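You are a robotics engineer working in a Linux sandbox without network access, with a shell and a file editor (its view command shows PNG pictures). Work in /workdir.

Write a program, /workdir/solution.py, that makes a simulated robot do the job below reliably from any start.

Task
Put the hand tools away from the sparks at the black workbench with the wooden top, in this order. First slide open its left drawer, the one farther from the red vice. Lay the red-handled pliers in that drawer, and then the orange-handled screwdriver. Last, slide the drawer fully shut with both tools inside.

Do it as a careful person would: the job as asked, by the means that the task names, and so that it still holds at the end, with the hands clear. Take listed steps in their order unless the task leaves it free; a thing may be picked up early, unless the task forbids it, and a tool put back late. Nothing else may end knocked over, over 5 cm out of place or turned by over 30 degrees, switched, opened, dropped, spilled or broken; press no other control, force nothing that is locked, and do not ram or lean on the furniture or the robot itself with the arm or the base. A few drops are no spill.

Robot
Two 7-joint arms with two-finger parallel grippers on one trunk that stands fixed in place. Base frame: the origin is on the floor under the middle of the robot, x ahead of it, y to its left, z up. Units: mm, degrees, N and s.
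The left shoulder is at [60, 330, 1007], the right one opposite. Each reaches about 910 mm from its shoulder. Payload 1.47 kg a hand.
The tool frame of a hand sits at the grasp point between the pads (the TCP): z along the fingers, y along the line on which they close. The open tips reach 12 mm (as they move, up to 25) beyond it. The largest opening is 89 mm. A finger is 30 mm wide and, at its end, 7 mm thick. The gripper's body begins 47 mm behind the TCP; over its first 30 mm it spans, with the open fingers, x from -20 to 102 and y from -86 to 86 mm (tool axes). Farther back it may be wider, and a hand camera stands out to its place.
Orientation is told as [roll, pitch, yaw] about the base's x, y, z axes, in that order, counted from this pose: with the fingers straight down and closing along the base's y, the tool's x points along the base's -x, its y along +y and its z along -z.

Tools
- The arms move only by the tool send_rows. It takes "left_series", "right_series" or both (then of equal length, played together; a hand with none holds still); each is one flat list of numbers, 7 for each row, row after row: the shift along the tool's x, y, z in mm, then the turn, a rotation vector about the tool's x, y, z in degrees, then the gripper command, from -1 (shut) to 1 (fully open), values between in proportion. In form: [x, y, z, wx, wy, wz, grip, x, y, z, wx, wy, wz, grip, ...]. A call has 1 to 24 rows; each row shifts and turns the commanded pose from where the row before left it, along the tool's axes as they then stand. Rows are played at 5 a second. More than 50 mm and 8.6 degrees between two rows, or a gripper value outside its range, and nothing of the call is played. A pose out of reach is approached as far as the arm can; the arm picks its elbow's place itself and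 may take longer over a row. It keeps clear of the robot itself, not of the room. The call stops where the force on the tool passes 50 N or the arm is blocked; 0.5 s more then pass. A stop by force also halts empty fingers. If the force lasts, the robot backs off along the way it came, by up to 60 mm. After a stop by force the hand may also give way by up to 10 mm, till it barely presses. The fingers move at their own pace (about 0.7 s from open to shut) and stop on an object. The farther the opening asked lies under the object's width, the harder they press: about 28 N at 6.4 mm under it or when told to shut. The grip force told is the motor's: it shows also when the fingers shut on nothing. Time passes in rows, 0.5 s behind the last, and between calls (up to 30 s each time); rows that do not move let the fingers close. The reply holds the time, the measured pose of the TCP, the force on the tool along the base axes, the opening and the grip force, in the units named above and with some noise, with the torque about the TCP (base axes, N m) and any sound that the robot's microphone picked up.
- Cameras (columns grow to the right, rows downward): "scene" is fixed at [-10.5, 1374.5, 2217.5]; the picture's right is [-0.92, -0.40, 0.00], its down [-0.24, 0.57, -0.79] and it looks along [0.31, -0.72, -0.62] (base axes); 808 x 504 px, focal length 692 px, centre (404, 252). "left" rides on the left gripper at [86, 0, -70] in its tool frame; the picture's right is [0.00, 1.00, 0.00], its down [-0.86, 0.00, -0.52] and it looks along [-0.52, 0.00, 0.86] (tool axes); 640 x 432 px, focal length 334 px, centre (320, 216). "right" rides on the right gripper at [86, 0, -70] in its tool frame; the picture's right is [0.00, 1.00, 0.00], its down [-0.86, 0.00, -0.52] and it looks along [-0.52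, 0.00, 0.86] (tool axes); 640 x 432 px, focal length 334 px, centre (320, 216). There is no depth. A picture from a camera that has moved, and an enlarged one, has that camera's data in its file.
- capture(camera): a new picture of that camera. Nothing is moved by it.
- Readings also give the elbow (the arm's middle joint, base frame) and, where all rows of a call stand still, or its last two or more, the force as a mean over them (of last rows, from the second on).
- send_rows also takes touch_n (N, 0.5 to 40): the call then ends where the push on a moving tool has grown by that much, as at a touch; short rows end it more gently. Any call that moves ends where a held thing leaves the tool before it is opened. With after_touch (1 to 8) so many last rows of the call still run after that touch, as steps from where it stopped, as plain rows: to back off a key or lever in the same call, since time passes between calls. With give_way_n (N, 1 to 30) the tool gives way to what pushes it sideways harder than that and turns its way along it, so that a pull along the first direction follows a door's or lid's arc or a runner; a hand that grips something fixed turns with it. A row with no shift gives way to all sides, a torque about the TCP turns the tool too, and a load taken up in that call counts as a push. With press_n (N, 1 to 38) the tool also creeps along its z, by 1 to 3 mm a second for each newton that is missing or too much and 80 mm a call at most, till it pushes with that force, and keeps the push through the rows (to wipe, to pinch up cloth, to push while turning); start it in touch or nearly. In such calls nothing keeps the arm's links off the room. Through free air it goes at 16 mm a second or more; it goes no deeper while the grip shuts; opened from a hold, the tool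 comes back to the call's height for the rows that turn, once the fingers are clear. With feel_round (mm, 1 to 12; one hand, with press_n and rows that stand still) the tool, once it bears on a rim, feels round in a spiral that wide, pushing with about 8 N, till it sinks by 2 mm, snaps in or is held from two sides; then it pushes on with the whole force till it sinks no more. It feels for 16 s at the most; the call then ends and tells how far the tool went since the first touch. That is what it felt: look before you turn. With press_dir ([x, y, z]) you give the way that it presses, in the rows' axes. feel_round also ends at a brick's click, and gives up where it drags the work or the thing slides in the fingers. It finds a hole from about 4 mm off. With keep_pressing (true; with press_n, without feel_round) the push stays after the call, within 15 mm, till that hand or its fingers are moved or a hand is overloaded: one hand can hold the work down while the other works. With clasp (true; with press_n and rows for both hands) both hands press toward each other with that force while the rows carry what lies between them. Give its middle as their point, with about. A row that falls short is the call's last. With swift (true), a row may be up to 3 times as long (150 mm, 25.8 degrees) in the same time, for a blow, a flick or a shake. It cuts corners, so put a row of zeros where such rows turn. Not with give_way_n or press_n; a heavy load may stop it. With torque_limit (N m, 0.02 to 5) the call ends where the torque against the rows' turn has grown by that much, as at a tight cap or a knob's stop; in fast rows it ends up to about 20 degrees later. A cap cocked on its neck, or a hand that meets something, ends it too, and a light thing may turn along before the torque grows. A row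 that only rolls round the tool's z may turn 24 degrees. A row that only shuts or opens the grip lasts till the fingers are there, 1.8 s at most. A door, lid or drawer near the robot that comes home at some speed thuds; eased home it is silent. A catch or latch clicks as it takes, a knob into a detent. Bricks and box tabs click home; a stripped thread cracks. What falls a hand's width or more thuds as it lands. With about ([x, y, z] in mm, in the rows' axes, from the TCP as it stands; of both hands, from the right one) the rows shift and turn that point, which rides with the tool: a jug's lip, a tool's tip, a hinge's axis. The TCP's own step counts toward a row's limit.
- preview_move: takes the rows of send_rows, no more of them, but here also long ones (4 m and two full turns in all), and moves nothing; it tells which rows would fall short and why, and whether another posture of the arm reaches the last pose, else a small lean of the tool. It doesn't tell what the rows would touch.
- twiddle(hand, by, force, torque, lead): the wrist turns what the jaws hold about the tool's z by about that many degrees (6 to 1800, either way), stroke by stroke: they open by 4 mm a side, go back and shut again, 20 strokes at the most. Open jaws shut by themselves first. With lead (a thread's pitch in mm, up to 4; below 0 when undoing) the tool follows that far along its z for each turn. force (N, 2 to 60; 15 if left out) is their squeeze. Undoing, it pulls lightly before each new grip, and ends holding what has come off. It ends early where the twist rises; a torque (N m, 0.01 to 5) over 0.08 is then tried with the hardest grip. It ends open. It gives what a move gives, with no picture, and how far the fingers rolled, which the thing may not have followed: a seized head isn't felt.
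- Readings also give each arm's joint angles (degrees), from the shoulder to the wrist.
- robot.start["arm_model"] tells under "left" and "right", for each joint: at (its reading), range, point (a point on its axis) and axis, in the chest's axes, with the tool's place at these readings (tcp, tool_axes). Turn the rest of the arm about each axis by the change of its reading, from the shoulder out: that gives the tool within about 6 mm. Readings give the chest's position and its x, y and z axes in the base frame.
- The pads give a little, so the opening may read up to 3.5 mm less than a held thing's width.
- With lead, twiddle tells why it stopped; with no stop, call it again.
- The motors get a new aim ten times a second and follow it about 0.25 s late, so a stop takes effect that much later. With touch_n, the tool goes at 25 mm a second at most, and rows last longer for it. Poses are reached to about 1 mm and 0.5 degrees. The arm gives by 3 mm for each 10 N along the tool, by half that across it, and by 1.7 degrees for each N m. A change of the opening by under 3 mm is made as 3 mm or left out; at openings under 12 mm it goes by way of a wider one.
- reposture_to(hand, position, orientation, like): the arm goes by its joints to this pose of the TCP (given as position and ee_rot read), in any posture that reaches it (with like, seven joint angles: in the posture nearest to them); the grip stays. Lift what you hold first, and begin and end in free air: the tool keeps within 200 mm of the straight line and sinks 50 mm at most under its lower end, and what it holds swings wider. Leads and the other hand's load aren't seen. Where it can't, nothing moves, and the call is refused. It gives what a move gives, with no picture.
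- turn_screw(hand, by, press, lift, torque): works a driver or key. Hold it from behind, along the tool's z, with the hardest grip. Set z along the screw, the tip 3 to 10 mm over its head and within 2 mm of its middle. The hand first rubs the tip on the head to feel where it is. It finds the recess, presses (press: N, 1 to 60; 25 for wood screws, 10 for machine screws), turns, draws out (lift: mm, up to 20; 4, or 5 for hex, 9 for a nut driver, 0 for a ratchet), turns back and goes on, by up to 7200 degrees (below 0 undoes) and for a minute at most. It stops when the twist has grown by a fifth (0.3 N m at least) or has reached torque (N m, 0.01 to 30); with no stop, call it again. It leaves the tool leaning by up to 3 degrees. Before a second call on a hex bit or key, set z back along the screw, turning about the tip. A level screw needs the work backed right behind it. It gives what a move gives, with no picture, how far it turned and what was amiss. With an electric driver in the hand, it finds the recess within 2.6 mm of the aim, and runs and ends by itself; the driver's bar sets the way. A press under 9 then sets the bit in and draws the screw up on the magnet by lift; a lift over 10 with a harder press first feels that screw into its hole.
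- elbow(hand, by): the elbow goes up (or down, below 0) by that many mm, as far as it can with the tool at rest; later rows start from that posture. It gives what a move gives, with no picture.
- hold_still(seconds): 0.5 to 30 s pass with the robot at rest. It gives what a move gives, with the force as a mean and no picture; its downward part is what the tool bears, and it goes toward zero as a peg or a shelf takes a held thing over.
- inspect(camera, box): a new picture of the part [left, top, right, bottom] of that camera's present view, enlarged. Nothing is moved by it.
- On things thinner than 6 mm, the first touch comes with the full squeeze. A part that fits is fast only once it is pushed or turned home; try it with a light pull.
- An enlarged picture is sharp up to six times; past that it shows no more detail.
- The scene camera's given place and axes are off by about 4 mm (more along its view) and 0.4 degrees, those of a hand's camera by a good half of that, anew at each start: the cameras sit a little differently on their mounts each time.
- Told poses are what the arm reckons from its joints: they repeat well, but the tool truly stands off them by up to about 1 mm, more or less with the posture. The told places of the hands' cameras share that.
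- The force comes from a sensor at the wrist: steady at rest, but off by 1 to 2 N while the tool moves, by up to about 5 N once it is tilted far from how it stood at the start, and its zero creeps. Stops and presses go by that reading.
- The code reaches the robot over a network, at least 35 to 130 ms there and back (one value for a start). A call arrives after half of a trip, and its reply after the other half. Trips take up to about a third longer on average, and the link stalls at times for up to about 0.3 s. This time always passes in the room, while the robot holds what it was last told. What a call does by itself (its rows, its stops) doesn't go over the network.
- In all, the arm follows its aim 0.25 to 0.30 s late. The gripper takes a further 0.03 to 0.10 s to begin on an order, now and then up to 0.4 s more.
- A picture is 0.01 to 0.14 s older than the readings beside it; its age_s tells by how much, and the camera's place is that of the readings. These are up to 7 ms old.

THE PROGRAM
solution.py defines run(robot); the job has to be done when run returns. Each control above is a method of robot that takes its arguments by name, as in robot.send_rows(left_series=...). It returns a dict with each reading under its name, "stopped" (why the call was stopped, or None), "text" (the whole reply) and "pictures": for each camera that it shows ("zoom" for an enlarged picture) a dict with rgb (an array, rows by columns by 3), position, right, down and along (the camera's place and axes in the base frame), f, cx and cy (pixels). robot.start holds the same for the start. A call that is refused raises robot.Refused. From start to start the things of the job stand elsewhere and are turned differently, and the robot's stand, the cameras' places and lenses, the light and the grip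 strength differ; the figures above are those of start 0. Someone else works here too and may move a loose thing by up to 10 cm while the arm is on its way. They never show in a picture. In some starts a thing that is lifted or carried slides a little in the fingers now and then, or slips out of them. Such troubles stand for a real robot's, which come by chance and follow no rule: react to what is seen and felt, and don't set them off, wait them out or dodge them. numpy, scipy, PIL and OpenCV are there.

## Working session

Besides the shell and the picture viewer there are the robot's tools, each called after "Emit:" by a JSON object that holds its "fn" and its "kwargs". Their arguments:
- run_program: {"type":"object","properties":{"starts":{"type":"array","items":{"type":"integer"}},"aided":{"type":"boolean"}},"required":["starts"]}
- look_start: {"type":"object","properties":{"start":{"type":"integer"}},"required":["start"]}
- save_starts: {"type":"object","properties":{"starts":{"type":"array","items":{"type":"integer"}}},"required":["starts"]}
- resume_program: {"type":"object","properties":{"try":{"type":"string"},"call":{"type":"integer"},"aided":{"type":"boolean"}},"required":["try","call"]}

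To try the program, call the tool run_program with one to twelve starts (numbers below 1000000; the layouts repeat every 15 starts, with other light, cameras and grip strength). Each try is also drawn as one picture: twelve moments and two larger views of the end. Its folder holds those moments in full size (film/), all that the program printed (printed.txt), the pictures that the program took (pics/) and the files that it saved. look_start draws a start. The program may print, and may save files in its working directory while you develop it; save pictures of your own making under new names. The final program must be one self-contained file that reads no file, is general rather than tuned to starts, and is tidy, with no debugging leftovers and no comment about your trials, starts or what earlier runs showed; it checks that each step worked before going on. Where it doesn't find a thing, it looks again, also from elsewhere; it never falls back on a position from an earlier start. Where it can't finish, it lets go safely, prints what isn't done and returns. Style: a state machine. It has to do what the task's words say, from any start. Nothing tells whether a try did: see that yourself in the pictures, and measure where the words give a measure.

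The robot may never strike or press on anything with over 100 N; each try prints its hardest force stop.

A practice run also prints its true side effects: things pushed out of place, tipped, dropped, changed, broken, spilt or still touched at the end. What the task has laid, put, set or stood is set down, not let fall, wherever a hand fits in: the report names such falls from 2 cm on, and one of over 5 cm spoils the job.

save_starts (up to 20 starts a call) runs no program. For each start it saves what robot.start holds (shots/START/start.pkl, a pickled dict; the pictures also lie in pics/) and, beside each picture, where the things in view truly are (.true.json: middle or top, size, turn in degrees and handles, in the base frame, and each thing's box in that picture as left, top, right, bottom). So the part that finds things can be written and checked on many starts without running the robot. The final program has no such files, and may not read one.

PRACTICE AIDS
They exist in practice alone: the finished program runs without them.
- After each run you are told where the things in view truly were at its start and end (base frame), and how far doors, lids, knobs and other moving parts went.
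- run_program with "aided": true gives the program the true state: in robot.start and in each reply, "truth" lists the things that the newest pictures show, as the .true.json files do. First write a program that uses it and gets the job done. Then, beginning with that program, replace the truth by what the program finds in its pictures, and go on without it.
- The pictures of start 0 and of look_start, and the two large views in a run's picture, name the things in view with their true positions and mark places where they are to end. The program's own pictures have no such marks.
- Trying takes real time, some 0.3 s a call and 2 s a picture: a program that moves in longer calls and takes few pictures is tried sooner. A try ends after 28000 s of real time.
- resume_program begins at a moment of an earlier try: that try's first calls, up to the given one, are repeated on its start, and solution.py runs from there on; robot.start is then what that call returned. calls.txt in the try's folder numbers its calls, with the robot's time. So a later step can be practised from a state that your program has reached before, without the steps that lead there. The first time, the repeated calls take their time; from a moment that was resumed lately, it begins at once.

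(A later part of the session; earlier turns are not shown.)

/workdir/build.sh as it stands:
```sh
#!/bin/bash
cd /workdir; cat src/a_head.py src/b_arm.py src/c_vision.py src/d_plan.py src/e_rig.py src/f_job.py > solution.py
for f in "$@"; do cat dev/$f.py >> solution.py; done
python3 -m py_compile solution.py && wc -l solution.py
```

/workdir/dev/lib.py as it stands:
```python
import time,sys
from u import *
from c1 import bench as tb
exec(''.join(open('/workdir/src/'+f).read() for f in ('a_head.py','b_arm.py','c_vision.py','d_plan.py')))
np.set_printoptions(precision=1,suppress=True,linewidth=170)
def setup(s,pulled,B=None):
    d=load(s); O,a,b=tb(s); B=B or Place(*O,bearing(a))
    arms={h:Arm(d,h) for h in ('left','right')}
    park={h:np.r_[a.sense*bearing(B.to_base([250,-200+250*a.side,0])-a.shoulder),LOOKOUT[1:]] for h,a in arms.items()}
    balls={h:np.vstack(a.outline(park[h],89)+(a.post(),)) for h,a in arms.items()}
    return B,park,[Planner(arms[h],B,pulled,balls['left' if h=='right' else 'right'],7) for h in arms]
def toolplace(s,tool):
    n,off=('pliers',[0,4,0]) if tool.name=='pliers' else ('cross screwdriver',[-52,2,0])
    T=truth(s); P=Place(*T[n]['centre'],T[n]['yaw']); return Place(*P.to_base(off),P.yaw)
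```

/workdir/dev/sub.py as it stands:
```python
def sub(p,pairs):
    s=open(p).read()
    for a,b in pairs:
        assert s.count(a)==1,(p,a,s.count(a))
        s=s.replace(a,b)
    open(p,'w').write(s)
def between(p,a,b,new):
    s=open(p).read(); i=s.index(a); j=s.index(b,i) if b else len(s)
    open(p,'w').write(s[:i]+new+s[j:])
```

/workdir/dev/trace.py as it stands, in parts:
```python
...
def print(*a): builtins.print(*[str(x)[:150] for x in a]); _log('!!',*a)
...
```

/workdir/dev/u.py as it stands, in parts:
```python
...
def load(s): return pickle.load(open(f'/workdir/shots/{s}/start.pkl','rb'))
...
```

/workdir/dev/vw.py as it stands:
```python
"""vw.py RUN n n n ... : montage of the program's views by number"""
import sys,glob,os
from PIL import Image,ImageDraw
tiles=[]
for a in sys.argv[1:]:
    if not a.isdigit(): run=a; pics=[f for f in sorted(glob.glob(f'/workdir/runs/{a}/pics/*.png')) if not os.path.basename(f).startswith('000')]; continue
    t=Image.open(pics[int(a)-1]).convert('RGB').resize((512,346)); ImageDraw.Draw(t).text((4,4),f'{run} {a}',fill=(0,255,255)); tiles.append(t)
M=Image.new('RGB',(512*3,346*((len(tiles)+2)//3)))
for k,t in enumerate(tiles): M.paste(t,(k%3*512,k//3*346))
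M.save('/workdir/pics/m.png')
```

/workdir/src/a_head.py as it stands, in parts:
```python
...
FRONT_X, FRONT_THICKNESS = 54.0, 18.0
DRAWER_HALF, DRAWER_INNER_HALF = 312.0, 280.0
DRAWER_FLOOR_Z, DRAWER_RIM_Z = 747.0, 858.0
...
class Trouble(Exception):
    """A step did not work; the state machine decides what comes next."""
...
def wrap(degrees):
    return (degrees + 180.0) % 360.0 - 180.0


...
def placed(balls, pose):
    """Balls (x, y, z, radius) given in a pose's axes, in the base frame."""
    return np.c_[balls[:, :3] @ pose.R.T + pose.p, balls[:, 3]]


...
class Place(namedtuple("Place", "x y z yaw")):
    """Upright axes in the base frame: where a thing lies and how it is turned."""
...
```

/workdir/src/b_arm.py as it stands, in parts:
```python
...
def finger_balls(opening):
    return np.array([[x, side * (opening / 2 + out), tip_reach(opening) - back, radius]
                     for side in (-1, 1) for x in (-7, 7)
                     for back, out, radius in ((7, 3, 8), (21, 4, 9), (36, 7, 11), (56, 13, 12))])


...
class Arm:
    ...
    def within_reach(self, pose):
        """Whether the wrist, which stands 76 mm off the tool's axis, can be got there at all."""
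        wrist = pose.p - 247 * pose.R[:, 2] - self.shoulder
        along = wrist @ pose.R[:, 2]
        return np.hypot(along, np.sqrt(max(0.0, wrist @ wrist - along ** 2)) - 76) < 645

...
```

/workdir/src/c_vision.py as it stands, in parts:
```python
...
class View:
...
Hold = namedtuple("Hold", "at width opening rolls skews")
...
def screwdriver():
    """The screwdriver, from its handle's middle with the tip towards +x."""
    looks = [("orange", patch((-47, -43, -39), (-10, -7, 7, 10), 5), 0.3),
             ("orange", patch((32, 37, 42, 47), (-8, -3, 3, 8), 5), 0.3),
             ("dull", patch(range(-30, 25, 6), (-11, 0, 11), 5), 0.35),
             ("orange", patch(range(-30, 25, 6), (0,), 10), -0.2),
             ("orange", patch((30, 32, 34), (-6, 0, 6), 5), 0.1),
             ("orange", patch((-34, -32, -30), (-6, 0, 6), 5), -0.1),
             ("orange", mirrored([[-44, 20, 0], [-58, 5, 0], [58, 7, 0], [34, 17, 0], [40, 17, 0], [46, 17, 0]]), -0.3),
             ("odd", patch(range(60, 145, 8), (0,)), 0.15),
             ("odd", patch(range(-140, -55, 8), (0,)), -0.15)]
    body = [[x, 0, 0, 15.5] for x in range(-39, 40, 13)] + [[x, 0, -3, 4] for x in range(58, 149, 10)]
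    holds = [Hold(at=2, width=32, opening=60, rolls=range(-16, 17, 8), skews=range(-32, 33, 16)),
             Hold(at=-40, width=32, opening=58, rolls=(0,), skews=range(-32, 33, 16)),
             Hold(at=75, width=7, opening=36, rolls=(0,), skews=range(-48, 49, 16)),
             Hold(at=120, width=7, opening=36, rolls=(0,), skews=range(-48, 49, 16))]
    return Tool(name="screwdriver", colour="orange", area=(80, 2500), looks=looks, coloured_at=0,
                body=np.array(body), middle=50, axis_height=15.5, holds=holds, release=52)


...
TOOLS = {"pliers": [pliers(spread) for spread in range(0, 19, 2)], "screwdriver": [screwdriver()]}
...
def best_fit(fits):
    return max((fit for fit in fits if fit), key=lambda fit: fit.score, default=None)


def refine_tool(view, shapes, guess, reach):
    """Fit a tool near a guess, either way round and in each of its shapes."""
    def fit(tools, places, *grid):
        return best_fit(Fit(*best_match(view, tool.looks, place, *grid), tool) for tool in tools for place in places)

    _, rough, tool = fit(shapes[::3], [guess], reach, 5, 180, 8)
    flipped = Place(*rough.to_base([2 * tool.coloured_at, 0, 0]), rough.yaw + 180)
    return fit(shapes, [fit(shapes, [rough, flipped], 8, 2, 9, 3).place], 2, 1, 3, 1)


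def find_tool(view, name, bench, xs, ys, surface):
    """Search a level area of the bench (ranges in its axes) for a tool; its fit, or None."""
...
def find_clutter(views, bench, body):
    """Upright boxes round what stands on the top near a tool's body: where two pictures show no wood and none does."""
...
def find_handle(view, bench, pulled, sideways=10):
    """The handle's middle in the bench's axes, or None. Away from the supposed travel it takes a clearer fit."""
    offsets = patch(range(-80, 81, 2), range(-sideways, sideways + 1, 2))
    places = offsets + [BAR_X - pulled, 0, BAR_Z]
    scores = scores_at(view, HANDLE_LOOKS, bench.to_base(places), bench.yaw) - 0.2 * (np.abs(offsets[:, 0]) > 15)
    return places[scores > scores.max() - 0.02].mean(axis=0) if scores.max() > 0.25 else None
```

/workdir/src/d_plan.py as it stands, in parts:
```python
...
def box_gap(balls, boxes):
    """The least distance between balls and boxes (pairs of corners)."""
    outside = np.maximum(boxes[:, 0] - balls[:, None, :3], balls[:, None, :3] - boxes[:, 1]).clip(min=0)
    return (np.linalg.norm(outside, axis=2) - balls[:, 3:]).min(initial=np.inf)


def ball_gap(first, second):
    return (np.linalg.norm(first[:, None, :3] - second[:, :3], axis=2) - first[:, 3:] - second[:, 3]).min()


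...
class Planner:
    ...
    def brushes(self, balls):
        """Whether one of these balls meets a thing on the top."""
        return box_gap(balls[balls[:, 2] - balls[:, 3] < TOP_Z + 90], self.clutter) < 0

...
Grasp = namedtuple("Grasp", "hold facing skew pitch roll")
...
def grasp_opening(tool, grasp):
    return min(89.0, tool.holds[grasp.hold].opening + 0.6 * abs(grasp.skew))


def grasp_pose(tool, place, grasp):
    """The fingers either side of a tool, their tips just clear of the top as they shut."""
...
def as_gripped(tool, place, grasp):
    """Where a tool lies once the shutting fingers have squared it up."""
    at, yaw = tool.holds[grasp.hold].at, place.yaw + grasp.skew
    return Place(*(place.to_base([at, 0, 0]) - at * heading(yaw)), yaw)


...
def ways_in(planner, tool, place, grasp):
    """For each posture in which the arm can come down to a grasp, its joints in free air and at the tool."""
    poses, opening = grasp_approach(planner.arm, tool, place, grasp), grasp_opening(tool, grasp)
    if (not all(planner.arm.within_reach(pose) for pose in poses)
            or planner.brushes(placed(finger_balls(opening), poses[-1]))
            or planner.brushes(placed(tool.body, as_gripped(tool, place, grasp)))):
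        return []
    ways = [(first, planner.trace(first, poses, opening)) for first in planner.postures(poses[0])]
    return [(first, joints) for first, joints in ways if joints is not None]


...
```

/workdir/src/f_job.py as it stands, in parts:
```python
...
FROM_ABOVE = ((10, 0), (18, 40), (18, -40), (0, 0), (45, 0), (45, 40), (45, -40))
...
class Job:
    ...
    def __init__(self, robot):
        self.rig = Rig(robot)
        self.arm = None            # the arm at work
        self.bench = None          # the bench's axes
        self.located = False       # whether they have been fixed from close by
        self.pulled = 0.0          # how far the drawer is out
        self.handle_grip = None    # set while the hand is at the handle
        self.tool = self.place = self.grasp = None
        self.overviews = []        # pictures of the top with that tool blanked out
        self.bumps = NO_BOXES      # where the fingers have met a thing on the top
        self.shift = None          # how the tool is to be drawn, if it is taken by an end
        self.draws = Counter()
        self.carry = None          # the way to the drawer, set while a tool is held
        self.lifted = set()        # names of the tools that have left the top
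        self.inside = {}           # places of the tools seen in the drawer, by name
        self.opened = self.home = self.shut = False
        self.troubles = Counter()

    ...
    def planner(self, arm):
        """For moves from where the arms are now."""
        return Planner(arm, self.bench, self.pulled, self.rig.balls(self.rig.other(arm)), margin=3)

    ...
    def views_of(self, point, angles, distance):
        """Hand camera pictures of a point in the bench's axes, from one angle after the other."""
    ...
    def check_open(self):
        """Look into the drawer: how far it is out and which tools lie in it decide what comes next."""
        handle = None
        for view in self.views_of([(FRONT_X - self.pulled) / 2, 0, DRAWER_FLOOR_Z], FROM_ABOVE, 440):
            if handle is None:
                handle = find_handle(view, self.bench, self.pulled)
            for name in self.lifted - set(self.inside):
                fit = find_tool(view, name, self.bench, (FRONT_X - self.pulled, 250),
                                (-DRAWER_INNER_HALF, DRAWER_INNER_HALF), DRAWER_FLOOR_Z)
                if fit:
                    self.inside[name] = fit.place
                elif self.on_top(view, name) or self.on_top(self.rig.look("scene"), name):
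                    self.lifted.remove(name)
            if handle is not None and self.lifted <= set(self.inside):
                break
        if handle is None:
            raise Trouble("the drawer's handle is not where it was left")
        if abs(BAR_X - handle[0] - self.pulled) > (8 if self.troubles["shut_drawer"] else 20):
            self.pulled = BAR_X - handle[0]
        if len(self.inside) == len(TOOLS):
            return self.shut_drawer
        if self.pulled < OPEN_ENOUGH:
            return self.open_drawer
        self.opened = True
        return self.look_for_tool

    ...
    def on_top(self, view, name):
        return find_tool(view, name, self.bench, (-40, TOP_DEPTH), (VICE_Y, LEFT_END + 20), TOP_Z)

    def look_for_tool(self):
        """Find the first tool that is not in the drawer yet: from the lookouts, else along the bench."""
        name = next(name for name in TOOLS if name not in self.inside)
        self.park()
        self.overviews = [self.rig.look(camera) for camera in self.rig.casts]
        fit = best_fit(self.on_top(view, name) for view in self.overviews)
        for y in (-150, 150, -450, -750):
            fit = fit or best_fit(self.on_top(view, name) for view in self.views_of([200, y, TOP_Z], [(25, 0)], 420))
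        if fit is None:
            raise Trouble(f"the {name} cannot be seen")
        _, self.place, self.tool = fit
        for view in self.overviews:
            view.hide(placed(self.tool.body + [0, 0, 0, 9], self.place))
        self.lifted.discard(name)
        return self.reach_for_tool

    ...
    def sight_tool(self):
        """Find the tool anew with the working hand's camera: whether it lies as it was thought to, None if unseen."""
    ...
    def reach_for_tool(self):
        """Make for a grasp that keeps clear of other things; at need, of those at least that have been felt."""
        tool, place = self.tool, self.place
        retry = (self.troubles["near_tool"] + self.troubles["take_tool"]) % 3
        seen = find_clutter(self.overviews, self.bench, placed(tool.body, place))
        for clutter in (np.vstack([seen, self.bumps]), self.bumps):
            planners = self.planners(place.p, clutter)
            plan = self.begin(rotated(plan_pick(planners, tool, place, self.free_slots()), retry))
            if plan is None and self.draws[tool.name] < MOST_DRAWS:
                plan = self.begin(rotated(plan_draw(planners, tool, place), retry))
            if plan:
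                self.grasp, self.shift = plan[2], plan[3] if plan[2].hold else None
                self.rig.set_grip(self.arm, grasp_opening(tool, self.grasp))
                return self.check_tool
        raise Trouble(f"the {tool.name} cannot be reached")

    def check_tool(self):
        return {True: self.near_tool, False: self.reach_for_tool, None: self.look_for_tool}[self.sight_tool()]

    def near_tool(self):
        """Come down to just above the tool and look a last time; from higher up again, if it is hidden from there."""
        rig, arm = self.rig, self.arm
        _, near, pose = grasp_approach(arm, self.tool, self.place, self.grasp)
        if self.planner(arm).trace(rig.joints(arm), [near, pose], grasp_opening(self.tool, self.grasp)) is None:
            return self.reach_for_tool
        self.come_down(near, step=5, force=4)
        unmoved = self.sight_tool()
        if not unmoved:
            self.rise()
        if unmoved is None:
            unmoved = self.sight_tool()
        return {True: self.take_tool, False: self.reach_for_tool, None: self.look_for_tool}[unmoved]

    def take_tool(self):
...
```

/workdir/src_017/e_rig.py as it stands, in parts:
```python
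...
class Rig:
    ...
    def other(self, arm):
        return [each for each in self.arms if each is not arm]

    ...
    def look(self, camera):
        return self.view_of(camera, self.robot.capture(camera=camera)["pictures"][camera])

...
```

```bash
cd /workdir && python3 - <<'E'
import sys; sys.path.insert(0,'dev')
from sub import *
sub('src/c_vision.py',[
("""def refine_tool(view""",'''def agreed_fit(fits):
    """Of fits from several cameras, the best of those that point the way that has most support."""
    def support(fit):
        return sum(other.score for other in fits if other and abs(wrap(other.place.yaw - fit.place.yaw)) < 45)

    return max(filter(None, fits), key=lambda fit: (support(fit), fit.score), default=None)


def refine_tool(view'''),
("return max((fit for fit in fits if fit), key=lambda fit: fit.score, default=None)","return max(filter(None, fits), key=lambda fit: fit.score, default=None)"),
("""             Hold(at=75, width=7, opening=36,""","""             Hold(at=75, width=7, opening=48,"""),
("""             Hold(at=120, width=7, opening=36,""","""             Hold(at=120, width=7, opening=48,"""),
])
sub('src/f_job.py',[
("fit = best_fit(self.on_top(view, name) for view in self.overviews)","fit = agreed_fit([self.on_top(view, name) for view in self.overviews])"),
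("""                fit = find_tool(view, name, self.bench, (FRONT_X - self.pulled, 250),
                                (-DRAWER_INNER_HALF, DRAWER_INNER_HALF), DRAWER_FLOOR_Z)
                if fit:
                    self.inside[name] = fit.place
                elif self.on_top(view, name) or self.on_top(self.rig.look("scene"), name):
""","""                below, above = self.in_drawer(view, name), self.on_top(view, name)
                if below and best_fit([below, above]) is below:
                    self.inside[name] = below.place
                elif above or self.on_top(self.rig.look("scene"), name):
"""),
("""    def look_for_tool(self):""","""    def in_drawer(self, view, name):
        across = (-DRAWER_INNER_HALF, DRAWER_INNER_HALF)
        return find_tool(view, name, self.bench, (FRONT_X - self.pulled, 250), across, DRAWER_FLOOR_Z)

    def look_for_tool(self):"""),
("""        if fit is None:
            return None
        same""","""        if self.grasp.hold and (fit is None or fit.score < 0.9):
            return True    # from above one end too little of it may show to tell otherwise
        if fit is None:
            return None
        same"""),
("""        retry = (self.troubles["near_tool"] + self.troubles["take_tool"]) % 3
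""","""        retry = sum(self.troubles[state] for state in ("check_tool", "near_tool", "take_tool")) % 3
"""),
("""    def check_tool(self):
        return {True: self.near_tool, False: self.reach_for_tool, None: self.look_for_tool}[self.sight_tool()]
""","""    def go_on_if(self, unmoved, state):
        if unmoved is None:
            raise Trouble(f"the {self.tool.name} is no longer where it was seen")
        return state if unmoved else self.reach_for_tool

    def check_tool(self):
        return self.go_on_if(self.sight_tool(), self.near_tool)
"""),
("""        if unmoved is None:
            unmoved = self.sight_tool()
        return {True: self.take_tool, False: self.reach_for_tool, None: self.look_for_tool}[unmoved]
""","""        return self.go_on_if(self.sight_tool() if unmoved is None else unmoved, self.take_tool)
"""),
])
E
./build.sh trace inject; python3 - <<'E'
import pickle,numpy as np
R=pickle.load(open('/tmp/t3.pkl','rb'))
# views of the drawer: scores on top and in the drawer where both were found
d={}
for r in R:
    if r[3]=='check_open' and r[6]: d.setdefault(r[:2],{})[r[4]]=round(r[6][0],2)
print([(k,v) for k,v in d.items() if len(v)>1 or v.get(1,2)<1])
E
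```

```text
1473 solution.py
[(('016_start1051', 8), {1: np.float64(0.72)}), (('016_start1051', 14), {1: np.float64(0.74)}), (('016_start1096', 8), {1: np.float64(0.66)}), (('016_start1096', 14), {1: np.float64(0.71)}), (('018_start121', 8), {1: np.float64(0.7)}), (('018_start121', 14), {1: np.float64(0.72)})]
```

Emit:
{"fn": "run_program", "kwargs": {"starts": [4,14,2,3,11,1,0], "aided": true}}

```text
start 4: the program ran to its end; ended at 443 s after 212 calls; force stops 0; side effects: none; picture: runs/023_start4/film.png
truly, at the start (base frame, mm): left workbench drawer middle [645.0, 129.0, 778.0], slid to 0.0 (shut 0.0, open 415.0); pliers middle [547.0, -133.0, 908.0], turned 172.0 degrees; cross screwdriver middle [755.0, 69.0, 915.0], turned 149.0 degrees; tape measure middle [700.0, -181.0, 933.0], turned 0.0 degrees
truly, at the end (base frame, mm): left workbench drawer middle [645.0, 129.0, 778.0], slid to -0.0 (shut 0.0, open 415.0)
truly, parts that move: left workbench drawer slides from 0 (shut) to 415 (open) mm: 0 at the start, 0 to 272.4 on the way, -0 at the end
take_tool: the fingers did not close on the pliers
lay_tool: injected
lay_tool: injected
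Both tools are in the left drawer, and it is shut.

start 14: the program ran to its end; ended at 498 s after 248 calls; force stops 0; side effects: none; picture: runs/023_start14/film.png
truly, at the start (base frame, mm): left workbench drawer middle [845.0, 129.0, 778.0], slid to 0.0 (shut 0.0, open 415.0); pliers middle [775.0, -419.0, 908.0], turned 48.0 degrees; cross screwdriver middle [749.0, -218.0, 915.0], turned -119.0 degrees
truly, at the end (base frame, mm): left workbench drawer middle [845.0, 129.0, 778.0], slid to -0.0 (shut 0.0, open 415.0); pliers middle [841.0, 1.0, 755.0], turned 92.0 degrees; cross screwdriver middle [833.0, 250.0, 762.0], turned -91.0 degrees
truly, parts that move: left workbench drawer slides from 0 (shut) to 415 (open) mm: 0 at the start, 0 to 299 on the way, -0 at the end; right workbench drawer slides from 0 (shut) to 415 (open) mm: 0 at the start, 0 to 0 on the way, 0 at the end; vice jaw slides from 0 (shut) to 80 (open) mm: 0 at the start, 0 to 0 on the way, 0 at the end; vice screw bar turns from 0 (shut) to 200 (open) degrees: 0 at the start, 0 to 0 on the way, 0 at the end
take_tool: the fingers met something on their way down
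reach_for_tool: the pliers cannot be reached
lay_tool: injected
lay_tool: injected
recover: the screwdriver slipped from the fingers
Both tools are in the left drawer, and it is shut.

start 2: the program ran to its end; ended at 431 s after 192 calls; force stops 0; side effects: none; picture: runs/023_start2/film.png
truly, at the start (base frame, mm): left workbench drawer middle [689.0, -506.0, 778.0], slid to 0.0 (shut 0.0, open 415.0); pliers middle [489.0, -667.0, 908.0], turned 98.0 degrees; cross screwdriver middle [723.0, -585.0, 915.0], turned 145.0 degrees; tape measure middle [398.0, -822.0, 933.0], turned -45.0 degrees
truly, at the end (base frame, mm): left workbench drawer middle [689.0, -506.0, 778.0], slid to 0.0 (shut 0.0, open 415.0); pliers middle [595.0, -582.0, 755.0], turned 46.0 degrees; cross screwdriver middle [767.0, -395.0, 762.0], turned 48.0 degrees
truly, parts that move: left workbench drawer slides from 0 (shut) to 415 (open) mm: 0 at the start, 0 to 279.9 on the way, 0 at the end; right workbench drawer slides from 0 (shut) to 415 (open) mm: 0 at the start, 0 to 0 on the way, 0 at the end
lay_tool: injected
lay_tool: injected
Both tools are in the left drawer, and it is shut.

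start 3: the program ran to its end; ended at 446 s after 214 calls; force stops 0; side effects: none; picture: runs/023_start3/film.png
truly, at the start (base frame, mm): left workbench drawer middle [689.0, -436.0, 778.0], slid to 0.0 (shut 0.0, open 415.0); pliers middle [671.0, -671.0, 908.0], turned -123.0 degrees; cross screwdriver middle [713.0, -196.0, 915.0], turned -113.0 degrees
truly, at the end (base frame, mm): left workbench drawer middle [689.0, -436.0, 778.0], slid to -0.0 (shut 0.0, open 415.0); pliers middle [584.0, -502.0, 755.0], turned -132.0 degrees; cross screwdriver middle [769.0, -330.0, 760.0], turned -133.0 degrees
truly, parts that move: left workbench drawer slides from 0 (shut) to 415 (open) mm: 0 at the start, 0 to 278.8 on the way, -0 at the end
lay_tool: injected
lay_tool: injected
Both tools are in the left drawer, and it is shut.

start 11: the program ran to its end; ended at 490 s after 242 calls; force stops 0; side effects: none; picture: runs/023_start11/film.png
truly, at the start (base frame, mm): left workbench drawer middle [645.0, 129.0, 778.0], slid to 0.0 (shut 0.0, open 415.0); pliers middle [812.0, -403.0, 908.0], turned 117.0 degrees; cross screwdriver middle [753.0, -121.0, 915.0], turned 64.0 degrees
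truly, at the end (base frame, mm): left workbench drawer middle [645.0, 129.0, 778.0], slid to -0.0 (shut 0.0, open 415.0)
truly, parts that move: left workbench drawer slides from 0 (shut) to 415 (open) mm: 0 at the start, 0 to 278 on the way, -0 at the end; right workbench drawer slides from 0 (shut) to 415 (open) mm: 0 at the start, 0 to 0 on the way, 0 at the end
lay_tool: injected
recover: the pliers slipped from the fingers
carry_tool: the pliers slipped from the fingers
lay_tool: injected
Both tools are in the left drawer, and it is shut.

start 1: the program ran to its end; ended at 393 s after 171 calls; force stops 0; side effects: none; picture: runs/023_start1/film.png
truly, at the start (base frame, mm): left workbench drawer middle [845.0, 179.0, 778.0], slid to 0.0 (shut 0.0, open 415.0); pliers middle [676.0, -339.0, 908.0], turned 79.0 degrees; cross screwdriver middle [719.0, 30.0, 915.0], turned -16.0 degrees
truly, at the end (base frame, mm): left workbench drawer middle [845.0, 179.0, 778.0], slid to -0.0 (shut 0.0, open 415.0); pliers middle [836.0, 47.0, 755.0], turned 99.0 degrees; cross screwdriver middle [719.0, 32.0, 915.0], turned -16.0 degrees
truly, parts that move: left workbench drawer slides from 0 (shut) to 415 (open) mm: 0 at the start, 0 to 295.7 on the way, -0 at the end; right workbench drawer slides from 0 (shut) to 415 (open) mm: 0 at the start, 0 to 0 on the way, 0 at the end; vice jaw slides from 0 (shut) to 80 (open) mm: 0 at the start, 0 to 0 on the way, 0 at the end; vice screw bar turns from 0 (shut) to 200 (open) degrees: 0 at the start, 0 to 0 on the way, 0 at the end
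take_tool: the fingers did not close on the pliers
lay_tool: injected
lay_tool: injected
Both tools are in the left drawer, and it is shut.

start 0: the program ran to its end; ended at 437 s after 199 calls; force stops 0; side effects: none; picture: runs/023_start0/film.png
truly, at the start (base frame, mm): left workbench drawer middle [845.0, 129.0, 778.0], slid to 0.0 (shut 0.0, open 415.0); pliers middle [718.0, -360.0, 908.0], turned 56.0 degrees; cross screwdriver middle [737.0, -2.0, 915.0], turned 149.0 degrees
truly, at the end (base frame, mm): left workbench drawer middle [845.0, 129.0, 778.0], slid to -0.0 (shut 0.0, open 415.0); pliers middle [841.0, 4.0, 755.0], turned 90.0 degrees; cross screwdriver middle [833.0, 254.0, 762.0], turned 90.0 degrees
truly, parts that move: left workbench drawer slides from 0 (shut) to 415 (open) mm: 0 at the start, 0 to 298.8 on the way, -0 at the end; right workbench drawer slides from 0 (shut) to 415 (open) mm: 0 at the start, 0 to 0 on the way, 0 at the end; vice jaw slides from 0 (shut) to 80 (open) mm: 0 at the start, 0 to 0 on the way, 0 at the end; vice screw bar turns from 0 (shut) to 200 (open) degrees: 0 at the start, 0 to 0 on the way, 0 at the end
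lay_tool: injected
lay_tool: injected
Both tools are in the left drawer, and it is shut.
```

```bash
cd /workdir && grep -n "^== \|^!!\|find_\|view " runs/023_start1/trace.txt | cut -c1-150 | tail -22; for s in 4 1 14; do echo "--- $s"; grep -B12 -A1 "did not close\|met something" runs/023_start$s/trace.txt | cut -c1-190; done
```

```text
176:   view 31 left
177:   find_tool screwdriver z900 1.05 [669.5  45.8 915.5 -18. ] g=2
178:== near_tool t=276.2 pulled=295.5 arm=left Grasp(hold=0, facing=0, skew=0, pitch=16, roll=0) None bumps=0
180:   view 32 left
181:   find_tool screwdriver z900 1.14 [668.5  44.6 915.5 -17. ] g=2
182:== take_tool t=280.7 pulled=295.5 arm=left
186:== carry_tool t=287.1 pulled=295.5 arm=left
192:!! lay_tool: injected
193:== recover t=305.8 pulled=295.5 arm=left
194:== put_back t=305.8 pulled=295.5 arm=left
205:== check_open t=341.4 pulled=295.5 arm=left
208:   view 33 left
209:   find_handle [-278.5    6.   799.5]
210:   find_tool screwdriver z747 0.73 [680.4  23.1 762.5 -30. ] g=2
211:   find_tool screwdriver z900 -
212:== shut_drawer t=345.5 pulled=295.5 arm=left
224:== leave_handle t=378.6 pulled=-0.4 arm=right HandleGrip(side=1, slant=15, tilt=8.0) bench=[646.6 175.7   0.    0.1]
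228:== check_shut t=383.7 pulled=-0.4 arm=right
231:   view 34 right
232:   find_front_edge [652.  175.7   0.    0. ]
233:   find_handle [ 15.4   4.  799.5]
235:!! Both tools are in the left drawer, and it is shut.
--- 4
   rows l n=1  p=[ 468.3 -123.6 1024.6] err=[-0.1 -0.4 -0.4] F=[ 0.1 -0.2  0.2] w=50.1 g=0.0 q=[  46   28    3   69   -1   83 -140]  
== check_tool t=87.2 pulled=272.3 arm=left
   view 12 left
   find_tool pliers z900 1.04 [ 550.2 -140.8  907.   175. ] g=-4
== near_tool t=87.2 pulled=272.3 arm=left Grasp(hold=1, facing=0, skew=0, pitch=0, roll=0) [13.9 99.   0. ] bumps=0
   rows l n=16 4 p=[ 484.7 -134.3  951.4] err=[0.3 0.8 0.1] F=[0.2 0.1 0. ] w=50.1 g=0.0 q=[  46   33    3   74   -2   73 -137]  
   view 13 left
   find_tool pliers z900 0.77 [ 563.3 -190.2  907.  -166. ] g=-4
== take_tool t=92.3 pulled=272.3 arm=left
   rows l n=1 4 p=[ 484.6 -134.3  951.6] err=[0.2 0.8 0.3] F=[0.4 0.2 0. ] w=50.1 g=0.0 q=[  46   33    3   74   -2   73 -137]  
   rows l n=9 3 p=[ 484.3 -134.7  924.9] err=[-0.1  0.4 -0.4] F=[0. 0. 0.] w=50.1 g=0.1 q=[  45   34    3   77   -2   69 -136]  
   rows l n=1  p=[ 484.3 -134.8  925. ] err=[-0.1  0.3 -0.3] F=[-0.1  0.1  0. ] w=0.0 g=16.8 q=[  45   34    3   77   -2   69 -136]  
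!! take_tool: the fingers did not close on the pliers
== recover t=98.0 pulled=272.3 arm=left
--- 1
   rows l n=1  p=[ 623.9 -198.6 1024.7] err=[ 0.3 -0.1 -0.3] F=[-0.3 -1.4  0.2] w=78.5 g=0.1 q=[ 35  33   9  84  18  17 -29]  
== check_tool t=79.0 pulled=295.5 arm=left
   view 12 left
   find_tool pliers z900 1.12 [ 667.7 -335.8  907.    80. ] g=-4
== near_tool t=79.0 pulled=295.5 arm=left Grasp(hold=1, facing=180, skew=48, pitch=48, roll=0) [42.3 90.6  0. ] bumps=0
   rows l n=18 4 p=[ 656.5 -240.9  955.3] err=[ 0.8 -0.1  1. ] F=[-0.1 -1.2  0.1] w=78.5 g=0.1 q=[ 40  49   5  69  15  15 -23]  
   view 13 left
   find_tool pliers z900 1.09 [ 668.7 -332.5  907.    79. ] g=-4
== take_tool t=84.7 pulled=295.5 arm=left
   rows l n=1 4 p=[ 658.6 -237.8  955. ] err=[ 0.3 -0.6  0.7] F=[-0.2 -1.   0.1] w=78.5 g=0.1 q=[ 39  49   7  70  15  15 -25]  
   rows l n=13 3 p=[ 676.1 -260.6  929. ] err=[ 0.4 -0.3  0.7] F=[-0.1 -0.5 -0.2] w=78.5 g=0.0 q=[ 41  59   5  56  14  18 -23]  
   rows l n=1  p=[ 675.9 -260.7  929.3] err=[ 0.2 -0.4  1. ] F=[ 0.1 -0.9  0. ] w=38.9 g=27.9 q=[ 41  59   5  56  14  18 -23]  
!! take_tool: the fingers did not close on the pliers
== recover t=92.1 pulled=295.5 arm=left
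--- 14
   find_tool pliers z900 1.12 [ 812.6 -387.2  907.    78. ] g=8
== near_tool t=115.0 pulled=299.3 arm=right Grasp(hold=0, facing=0, skew=-24, pitch=40, roll=0) None bumps=0
   rows r n=19 4 p=[ 798.1 -401.4  953. ] err=[ 0.5  0.9 -0.3] F=[0.3 0.2 0.6] w=88.7 g=0.0 q=[-20  48   8  60  36  62 -83]  
   view 20 right
   find_tool pliers z900 1.10 [ 810.7 -390.9  907.    78. ] g=10
== take_tool t=120.7 pulled=299.3 arm=right
   rows r n=1 4 p=[ 796.9 -403.8  953.2] err=[ 0.8  0.3 -0.1] F=[0.4 0.5 0.5] w=88.7 g=0.2 q=[-20  48   8  60  36  62 -84]  
   rows r n=12 3 p=[ 807.5 -388.8  932.5] err=[0. 0. 0.] F=[0.6 0.8 1.3] w=88.7 g=0.3 q=[-18  50   8  60  36  59 -84] stopped in row 12 (right hand): the force on the tool changed by as mu 
   rows r n=2  p=[ 801.2 -396.8  942.5] err=[-0.5 -0.2 -1.5] F=[0.4 0.4 0.6] w=88.7 g=0.1 q=[-19  48   8  61  36  60 -84]  
   rows r n=4  p=[ 746.9 -391.7 1025.2] err=[-0.1 -0.1  0.2] F=[0.4 0.4 0.8] w=88.7 g=0.1 q=[-22  32   9  74  37  63 -83]  
   view 21 right
   find_tool pliers z900 1.12 [ 812.  -384.6  907.    77. ] g=8
!! take_tool: the fingers met something on their way down
== recover t=128.4 pulled=299.3 arm=right
```

```bash
cd /workdir && python3 dev/vw.py 023_start1 33 018_start121 8 14 023_start14 20 21 12
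```

```text
(no output)
```

View /workdir/pics/m.png

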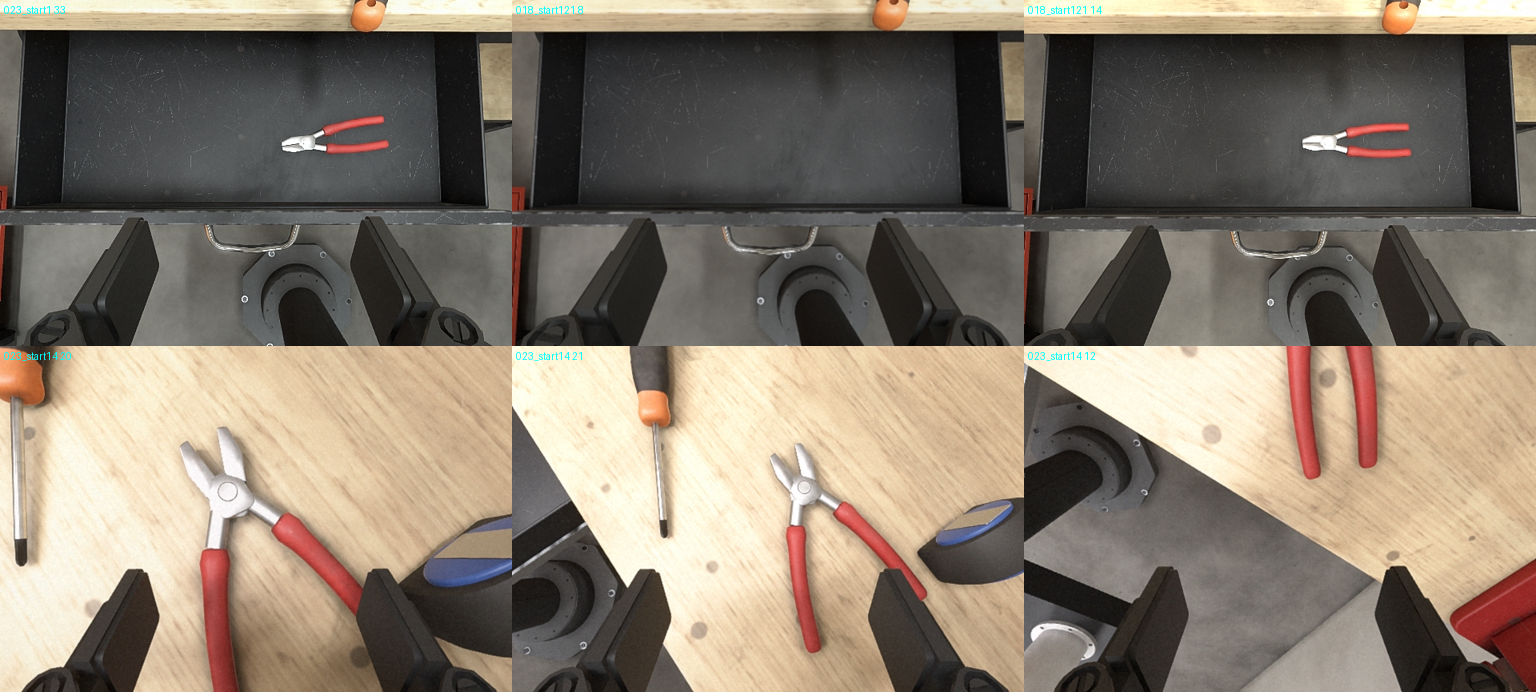

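```bash
cd /workdir && grep -H "z747 [01]" runs/01[6-9]*/trace.txt runs/02*/trace.txt | awk '{print $5,$1,$3,$6,$7,$8,$9,$10}' | sort -n | head -8; python3 - <<'E'
import sys; sys.path.insert(0,'dev')
from sub import *
sub('src/f_job.py',[
("""        across = (-DRAWER_INNER_HALF, DRAWER_INNER_HALF)
        return find_tool(view, name, self.bench, (FRONT_X - self.pulled, 250), across, DRAWER_FLOOR_Z)
""",'''        """The drawer's dark floor passes for a black grip, so it takes a clearer fit here."""
        across = (-DRAWER_INNER_HALF, DRAWER_INNER_HALF)
        fit = find_tool(view, name, self.bench, (FRONT_X - self.pulled, 250), across, DRAWER_FLOOR_Z)
        return fit if fit and fit.score > 0.82 else None
'''),
])
sub('src/d_plan.py',[
("""    if (not all(planner.arm.within_reach(pose) for pose in poses)
            or planner.brushes(placed(finger_balls(opening), poses[-1]))
            or planner.brushes(placed(tool.body, as_gripped(tool, place, grasp)))):
""","""    fingers = placed(finger_balls(opening), poses[-1])
    if (not all(planner.arm.within_reach(pose) for pose in poses) or ball_gap(fingers, placed(tool.body, place)) < -1
            or planner.brushes(np.vstack([fingers, placed(tool.body, as_gripped(tool, place, grasp))]))):
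"""),
])
E
cd dev; python3 - <<'E'
from lib import *
P=Place(700,0,907,0)
for tool in TOOLS['pliers'][::2]+TOOLS['pliers'][-1:]+TOOLS['screwdriver']:
    P=Place(700,0,900+tool.axis_height,0)
    for h in range(len(tool.holds)):
        print(tool.name,tool.holds[0].at,h,{sk:[round(ball_gap(placed(finger_balls(grasp_opening(tool,g)),grasp_pose(tool,P,g)),placed(tool.body,P))) for f,p in((0,0),(0,48),(180,48)) for g in [Grasp(h,f,sk,p,0)]] for sk in tool.holds[h].skews if sk>=0})
E
sed -n '/met something/,/lay_tool/p' ../runs/023_start14/trace.txt | grep "^==\|^!!\|z900 [01]\|g=[123][0-9]\." | cut -c1-160
```

```text
0.73 runs/023_start1/trace.txt: screwdriver [680.4 23.1 762.5 -30. ]
0.83 runs/016_start24/trace.txt: screwdriver [577. 60.4 762.5 67. ]
0.92 runs/016_start1072/trace.txt: screwdriver [340.5 -49.5 762.5 90. ]
0.93 runs/017_start112/trace.txt: screwdriver [337.2 -56.5 762.5 91. ]
0.95 runs/016_start1010/trace.txt: screwdriver [530.4 301. 762.5 -90. ]
0.97 runs/021_start7/trace.txt: screwdriver [ 494.8 198.1 762.5 -117.
1.00 runs/016_start1102/trace.txt: screwdriver [331.5 -52.3 762.5 92. ]
1.03 runs/016_start1085/trace.txt: screwdriver [528.5 300.6 762.5 -90. ]
pliers -4 0 {0: [9, 10, 11], 12: [10, 10, 14], 24: [9, 8, 16]}
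pliers -4 1 {0: [8, 9, 10], 12: [10, 11, 13], 24: [9, 11, 15], 36: [8, 7, 15], 48: [3, 3, 14]}
pliers -4 2 {0: [7, 8, 8], 12: [9, 10, 9]}
pliers 0 0 {0: [10, 10, 13], 12: [9, 9, 15], 24: [5, 4, 12]}
pliers 0 1 {0: [9, 11, 10], 12: [12, 12, 13], 24: [11, 12, 14], 36: [9, 7, 15], 48: [3, 2, 14]}
pliers 0 2 {}
pliers 4 0 {0: [10, 10, 14], 12: [6, 5, 13], 24: [1, 1, 9]}
pliers 4 1 {0: [10, 11, 11], 12: [12, 13, 13], 24: [13, 11, 14], 36: [8, 7, 16], 48: [3, 1, 15]}
pliers 4 2 {}
pliers 8 0 {0: [8, 7, 13], 12: [4, 3, 11], 24: [-2, -2, 6]}
pliers 8 1 {0: [11, 12, 11], 12: [12, 15, 13], 24: [14, 11, 14], 36: [8, 6, 17], 48: [3, 1, 15]}
pliers 8 2 {}
pliers 12 0 {0: [6, 5, 11], 12: [1, 1, 9], 24: [-3, -4, 4]}
pliers 12 1 {0: [11, 13, 12], 12: [12, 15, 12], 24: [13, 11, 14], 36: [8, 6, 18], 48: [2, 0, 14]}
pliers 12 2 {}
pliers 14 0 {0: [5, 4, 11], 12: [0, 0, 8], 24: [-3, -4, 3]}
pliers 14 1 {0: [11, 13, 12], 12: [12, 15, 12], 24: [13, 11, 15], 36: [8, 5, 18], 48: [2, 0, 13]}
pliers 14 2 {}
screwdriver 2 0 {0: [10, 10, 10], 16: [11, 11, 11], 32: [9, 9, 9]}
screwdriver 2 1 {0: [9, 9, 9], 16: [10, 10, 11], 32: [8, 8, 9]}
screwdriver 2 2 {0: [15, 15, 11], 16: [12, 10, 7], 32: [6, 5, 3], 48: [-1, 0, -1]}
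screwdriver 2 3 {0: [15, 15, 15], 16: [17, 17, 17], 32: [15, 15, 15], 48: [11, 13, 12]}
!! take_tool: the fingers met something on their way down
== recover t=128.4 pulled=299.3 arm=right
== check_open t=128.4 pulled=299.3 arm=right
== look_for_tool t=136.5 pulled=299.3 arm=left
   find_tool pliers z900 0.98 [ 806.1 -374.5  907.    80. ] g=8
   find_tool pliers z900 1.11 [ 813.9 -385.7  907.    78. ] g=8
   find_tool pliers z900 1.13 [ 808.3 -390.3  907.    78. ] g=8
== reach_for_tool t=139.1 pulled=299.3 arm=left
!! reach_for_tool: the pliers cannot be reached
== recover t=139.1 pulled=299.3 arm=left
== check_open t=139.1 pulled=299.3 arm=left
== look_for_tool t=147.0 pulled=299.3 arm=left
   find_tool pliers z900 0.98 [ 805.9 -375.   907.    79. ] g=8
   find_tool pliers z900 1.11 [ 812.5 -385.5  907.    77. ] g=8
   find_tool pliers z900 1.14 [ 807.6 -389.2  907.    78. ] g=8
== reach_for_tool t=150.4 pulled=299.3 arm=left
== check_tool t=160.1 pulled=299.3 arm=right
   find_tool pliers z900 1.12 [ 811.2 -390.4  907.    79. ] g=10
== near_tool t=160.1 pulled=299.3 arm=right Grasp(hold=1, facing=0, skew=-36, pitch=40, roll=0) [18.5 57.1  0. ] bumps=4
== take_tool t=165.8 pulled=299.3 arm=right
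   rows r n=1  p=[ 817.8 -332.2  929.6] err=[ 0.  -1.   0.4] F=[ 0.8 -0.9  0.6] w=28.5 g=27.4 q=[-12  44   8  71  37  43 -73]  
== draw_tool t=172.4 pulled=299.3 arm=right
   rows r n=14 6 p=[ 837.2 -274.6  930.9] err=[ 0.9 -0.5 -0.3] F=[ 0.4 -0.4 -0.7] w=27.6 g=28.3 q=[ -6  48   7  66  34  42 -66]  
== look_for_tool t=179.6 pulled=299.3 arm=right
   find_tool pliers z900 0.92 [ 805.3 -309.7  907.    59. ] g=-4
   find_tool pliers z900 1.14 [ 813.6 -321.5  907.    56. ] g=-4
   find_tool pliers z900 1.11 [ 807.3 -323.1  907.    58. ] g=-4
== reach_for_tool t=183.9 pulled=299.3 arm=right
== check_tool t=192.6 pulled=299.3 arm=right
   find_tool pliers z900 1.13 [ 811.1 -322.9  907.    56. ] g=-4
== near_tool t=192.6 pulled=299.3 arm=right Grasp(hold=0, facing=0, skew=-12, pitch=32, roll=0) None bumps=4
   find_tool pliers z900 1.09 [ 812.5 -322.   907.    55. ] g=-4
== take_tool t=198.0 pulled=299.3 arm=right
   rows r n=1  p=[ 806.2 -328.   929.3] err=[-0.2  0.9  1.9] F=[0.5 2.1 3. ] w=52.1 g=27.2 q=[ -8  44   4  69  28  48 -64]  
== carry_tool t=205.7 pulled=299.3 arm=right
   rows r n=10  p=[ 750.7 -329.  1014.7] err=[-0.7 -0.7 -0.4] F=[ 0.2  0.3 -1.7] w=51.5 g=25.4 q=[ -9  28   4  81  27  53 -62]  
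   rows r n=24  p=[ 600.9  -19.  1014.6] err=[-1.  -1.  -0.5] F=[ 0.2  0.  -2. ] w=51.5 g=25.5 q=[  5  18  20  96  27  54 -73]  
   rows r n=4  p=[ 533.5   -5.2 1014.7] err=[-1.1 -0.8 -0.4] F=[ 0.2  0.2 -1.6] w=51.5 g=25.8 q=[  4   9  23 106  31  55 -80]  
   rows r n=24 5 p=[534.4  -4.1 896.5] err=[-0.2  0.3  0.2] F=[ 0.5  0.2 -1.8] w=51.5 g=25.5 q=[  5  18  24 115  35  39 -89]  
   rows r n=16 5 p=[535.5  -4.4 817.4] err=[0.9 0.  0.3] F=[ 0.4  0.2 -1.3] w=51.5 g=26.1 q=[  7  27  23 116  39  30 -97]  
!! lay_tool: injected
```

```bash
cd /workdir && python3 - <<'E'
import sys; sys.path.insert(0,'dev')
from sub import *
between('src/f_job.py',"        handle = None\n        for view in self.views_of([(FRONT_X","        if handle is None:\n            raise",'''        handle, missing = None, self.lifted - set(self.inside)
        for view in self.views_of([(FRONT_X - self.pulled) / 2, 0, DRAWER_FLOOR_Z], FROM_ABOVE, 440):
            if handle is None:
                handle = find_handle(view, self.bench, self.pulled)
            missing = [name for name in missing if not self.account_for(view, name)]
            if handle is not None and not missing:
                break
''')
between('src/f_job.py',"    def in_drawer(self","    def look_for_tool",'''    def account_for(self, view, name):
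        """Whether a tool is seen in the drawer or on the top. The drawer's dark floor calls for a clearer fit."""
        across = (-DRAWER_INNER_HALF, DRAWER_INNER_HALF)
        below = find_tool(view, name, self.bench, (FRONT_X - self.pulled, 250), across, DRAWER_FLOOR_Z)
        above = self.on_top(view, name)
        if below and below.score > 0.8 and best_fit([below, above]) is below:
            self.inside[name] = below.place
        return bool(name in self.inside or above or self.on_top(self.rig.look("scene"), name))

''')
sub('src/f_job.py',[
("        self.lifted.discard(name)\n",""),
("# names of the tools that have left the top","# names of the tools that have been picked up"),
("""        seen = find_clutter(self.overviews, self.bench, placed(tool.body, place))
        for clutter in (np.vstack([seen, self.bumps]), self.bumps):
""","""        body = placed(tool.body, place)
        felt = self.bumps[[box_gap(body, box[None]) > 5 for box in self.bumps]]
        for clutter in (np.vstack([find_clutter(self.overviews, self.bench, body), felt]), felt):
"""),
])
E
./build.sh trace inject; cd dev; time K=6 timeout 500 python3 p5.py '018*' 2>&1 | tail -40
```

```text
1473 solution.py
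120(0)
    p r24 r16 r24s-12 r24 r24 1.5s
    s l32 l48 l24 r40 r40 l48s16 0.3s
121(1)
    p r32 r32s-12 2.3s
    s l0 l16 l8 l8 l8 0.2s
122(2)
    p r0 r0 r0 r0 r0 r0 r0 0.2s
    s r24 r24 r8 r32 r40 r8 r8 0.3s
124(4)
    p r0 r0 r0 r0 0.2s
    s l24 l40 l16 l16 l24 l40 r40 0.2s
125(5)
    p l32 r24 r24s-24 r24s-24 r24 2.7s
    s l40 l32 l48 l48s-32r-8 l48s-16 l40s-32 l40s-16 0.4s
126(6)
    p r0 r0 r0 r16 r0 r0 r0 0.2s
    s r8 r8 r16s16r16 r0 r16 r8r-16 0.4s
127(7)
    p r48 r48 r40 r48 r32 r32 0.3s
    s l8 l16 l16 r0 l0 l8 r16 0.4s
128(8)
    p r0 r0 r0 r0 r0 r0 r0 0.2s
    s r0 r0 r0 r0 r0 0.2s
129(9)
    p r16 r16 r16 r24 0.8s
    s r24 r24 r24 r16 r16 0.6s
130(10)
    p r8s-12 r8 r8s-12 r8 0.6s
    s l8 l16s16 l0 l8 l0 l16 l0 0.4s
132(12)
    p l8 l16 l32 l24 l16 l24 l24 0.2s
    s l0r-8 l48s16 l16 l0 l16 l0r-16 l0 0.4s
134(14)
    p r16 r24 r16 r24 r16 0.6s
    s r40 r32s-16 r40 r40 0.9s
real	0m27.:00s
user	0m50.286s
sys	0m0.587s
```

Emit:
{"fn": "run_program", "kwargs": {"starts": [1,14,7,10], "aided": true}}

```text
start 1: the program ran to its end; ended at 443 s after 196 calls; force stops 0; side effects: none; picture: runs/024_start1/film.png
truly, at the start (base frame, mm): left workbench drawer middle [845.0, 179.0, 778.0], slid to 0.0 (shut 0.0, open 415.0); pliers middle [676.0, -339.0, 908.0], turned 79.0 degrees; cross screwdriver middle [719.0, 30.0, 915.0], turned -16.0 degrees
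truly, at the end (base frame, mm): left workbench drawer middle [845.0, 179.0, 778.0], slid to 0.0 (shut 0.0, open 415.0); pliers middle [836.0, 299.0, 755.0], turned 92.0 degrees; cross screwdriver middle [832.0, 48.0, 762.0], turned -89.0 degrees
truly, parts that move: left workbench drawer slides from 0 (shut) to 415 (open) mm: 0 at the start, 0 to 296.7 on the way, 0 at the end; right workbench drawer slides from 0 (shut) to 415 (open) mm: 0 at the start, 0 to 0 on the way, 0 at the end; vice jaw slides from 0 (shut) to 80 (open) mm: 0 at the start, 0 to 0 on the way, 0 at the end; vice screw bar turns from 0 (shut) to 200 (open) degrees: 0 at the start, 0 to 0 on the way, 0 at the end
take_tool: the fingers did not close on the pliers
lay_tool: injected
lay_tool: injected
Both tools are in the left drawer, and it is shut.

start 14: the program ran to its end; ended at 271 s after 141 calls; force stops 0; side effects: none; picture: runs/024_start14/film.png
truly, at the start (base frame, mm): left workbench drawer middle [845.0, 129.0, 778.0], slid to 0.0 (shut 0.0, open 415.0); pliers middle [775.0, -419.0, 908.0], turned 48.0 degrees; cross screwdriver middle [749.0, -218.0, 915.0], turned -119.0 degrees
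truly, at the end (base frame, mm): left workbench drawer middle [845.0, 129.0, 778.0], slid to -0.0 (shut 0.0, open 415.0); pliers middle [843.0, 1.0, 755.0], turned 102.0 degrees; cross screwdriver middle [827.0, 254.0, 762.0], turned -90.0 degrees
truly, parts that move: left workbench drawer slides from 0 (shut) to 415 (open) mm: 0 at the start, 0 to 296.2 on the way, -0 at the end; right workbench drawer slides from 0 (shut) to 415 (open) mm: 0 at the start, 0 to 0 on the way, 0 at the end; vice jaw slides from 0 (shut) to 80 (open) mm: 0 at the start, 0 to 0 on the way, 0 at the end; vice screw bar turns from 0 (shut) to 200 (open) degrees: 0 at the start, 0 to 0 on the way, 0 at the end
carry_tool: the pliers slipped from the fingers
lay_tool: injected
recover: the screwdriver slipped from the fingers
Both tools are in the left drawer, and it is shut.

start 7: the program ran to its end; ended at 493 s after 232 calls; force stops 0; side effects: none; picture: runs/024_start7/film.png
truly, at the start (base frame, mm): left workbench drawer middle [645.0, 129.0, 778.0], slid to 0.0 (shut 0.0, open 415.0); pliers middle [873.0, -133.0, 908.0], turned -135.0 degrees; cross screwdriver middle [628.0, 21.0, 915.0], turned 166.0 degrees
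truly, at the end (base frame, mm): left workbench drawer middle [645.0, 129.0, 778.0], slid to -0.0 (shut 0.0, open 415.0)
truly, parts that move: left workbench drawer slides from 0 (shut) to 415 (open) mm: 0 at the start, 0 to 277.3 on the way, -0 at the end; right workbench drawer slides from 0 (shut) to 415 (open) mm: 0 at the start, 0 to 0 on the way, 0 at the end
lay_tool: injected
carry_tool: the pliers slipped from the fingers
carry_tool: the pliers slipped from the fingers
lay_tool: injected
Both tools are in the left drawer, and it is shut.

start 10: the program ran to its end; ended at 477 s after 212 calls; force stops 0; side effects: none; picture: runs/024_start10/film.png
truly, at the start (base frame, mm): left workbench drawer middle [795.0, 129.0, 778.0], slid to 0.0 (shut 0.0, open 415.0); pliers middle [669.0, -309.0, 908.0], turned 125.0 degrees; cross screwdriver middle [765.0, 112.0, 915.0], turned -12.0 degrees
truly, at the end (base frame, mm): left workbench drawer middle [795.0, 129.0, 778.0], slid to -0.0 (shut 0.0, open 415.0); pliers middle [788.0, 7.0, 755.0], turned 74.0 degrees; cross screwdriver middle [782.0, 244.0, 762.0], turned -90.0 degrees
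truly, parts that move: left workbench drawer slides from 0 (shut) to 415 (open) mm: 0 at the start, 0 to 293 on the way, -0 at the end; right workbench drawer slides from 0 (shut) to 415 (open) mm: 0 at the start, 0 to 0 on the way, 0 at the end
lay_tool: injected
lay_tool: injected
Both tools are in the left drawer, and it is shut.
```

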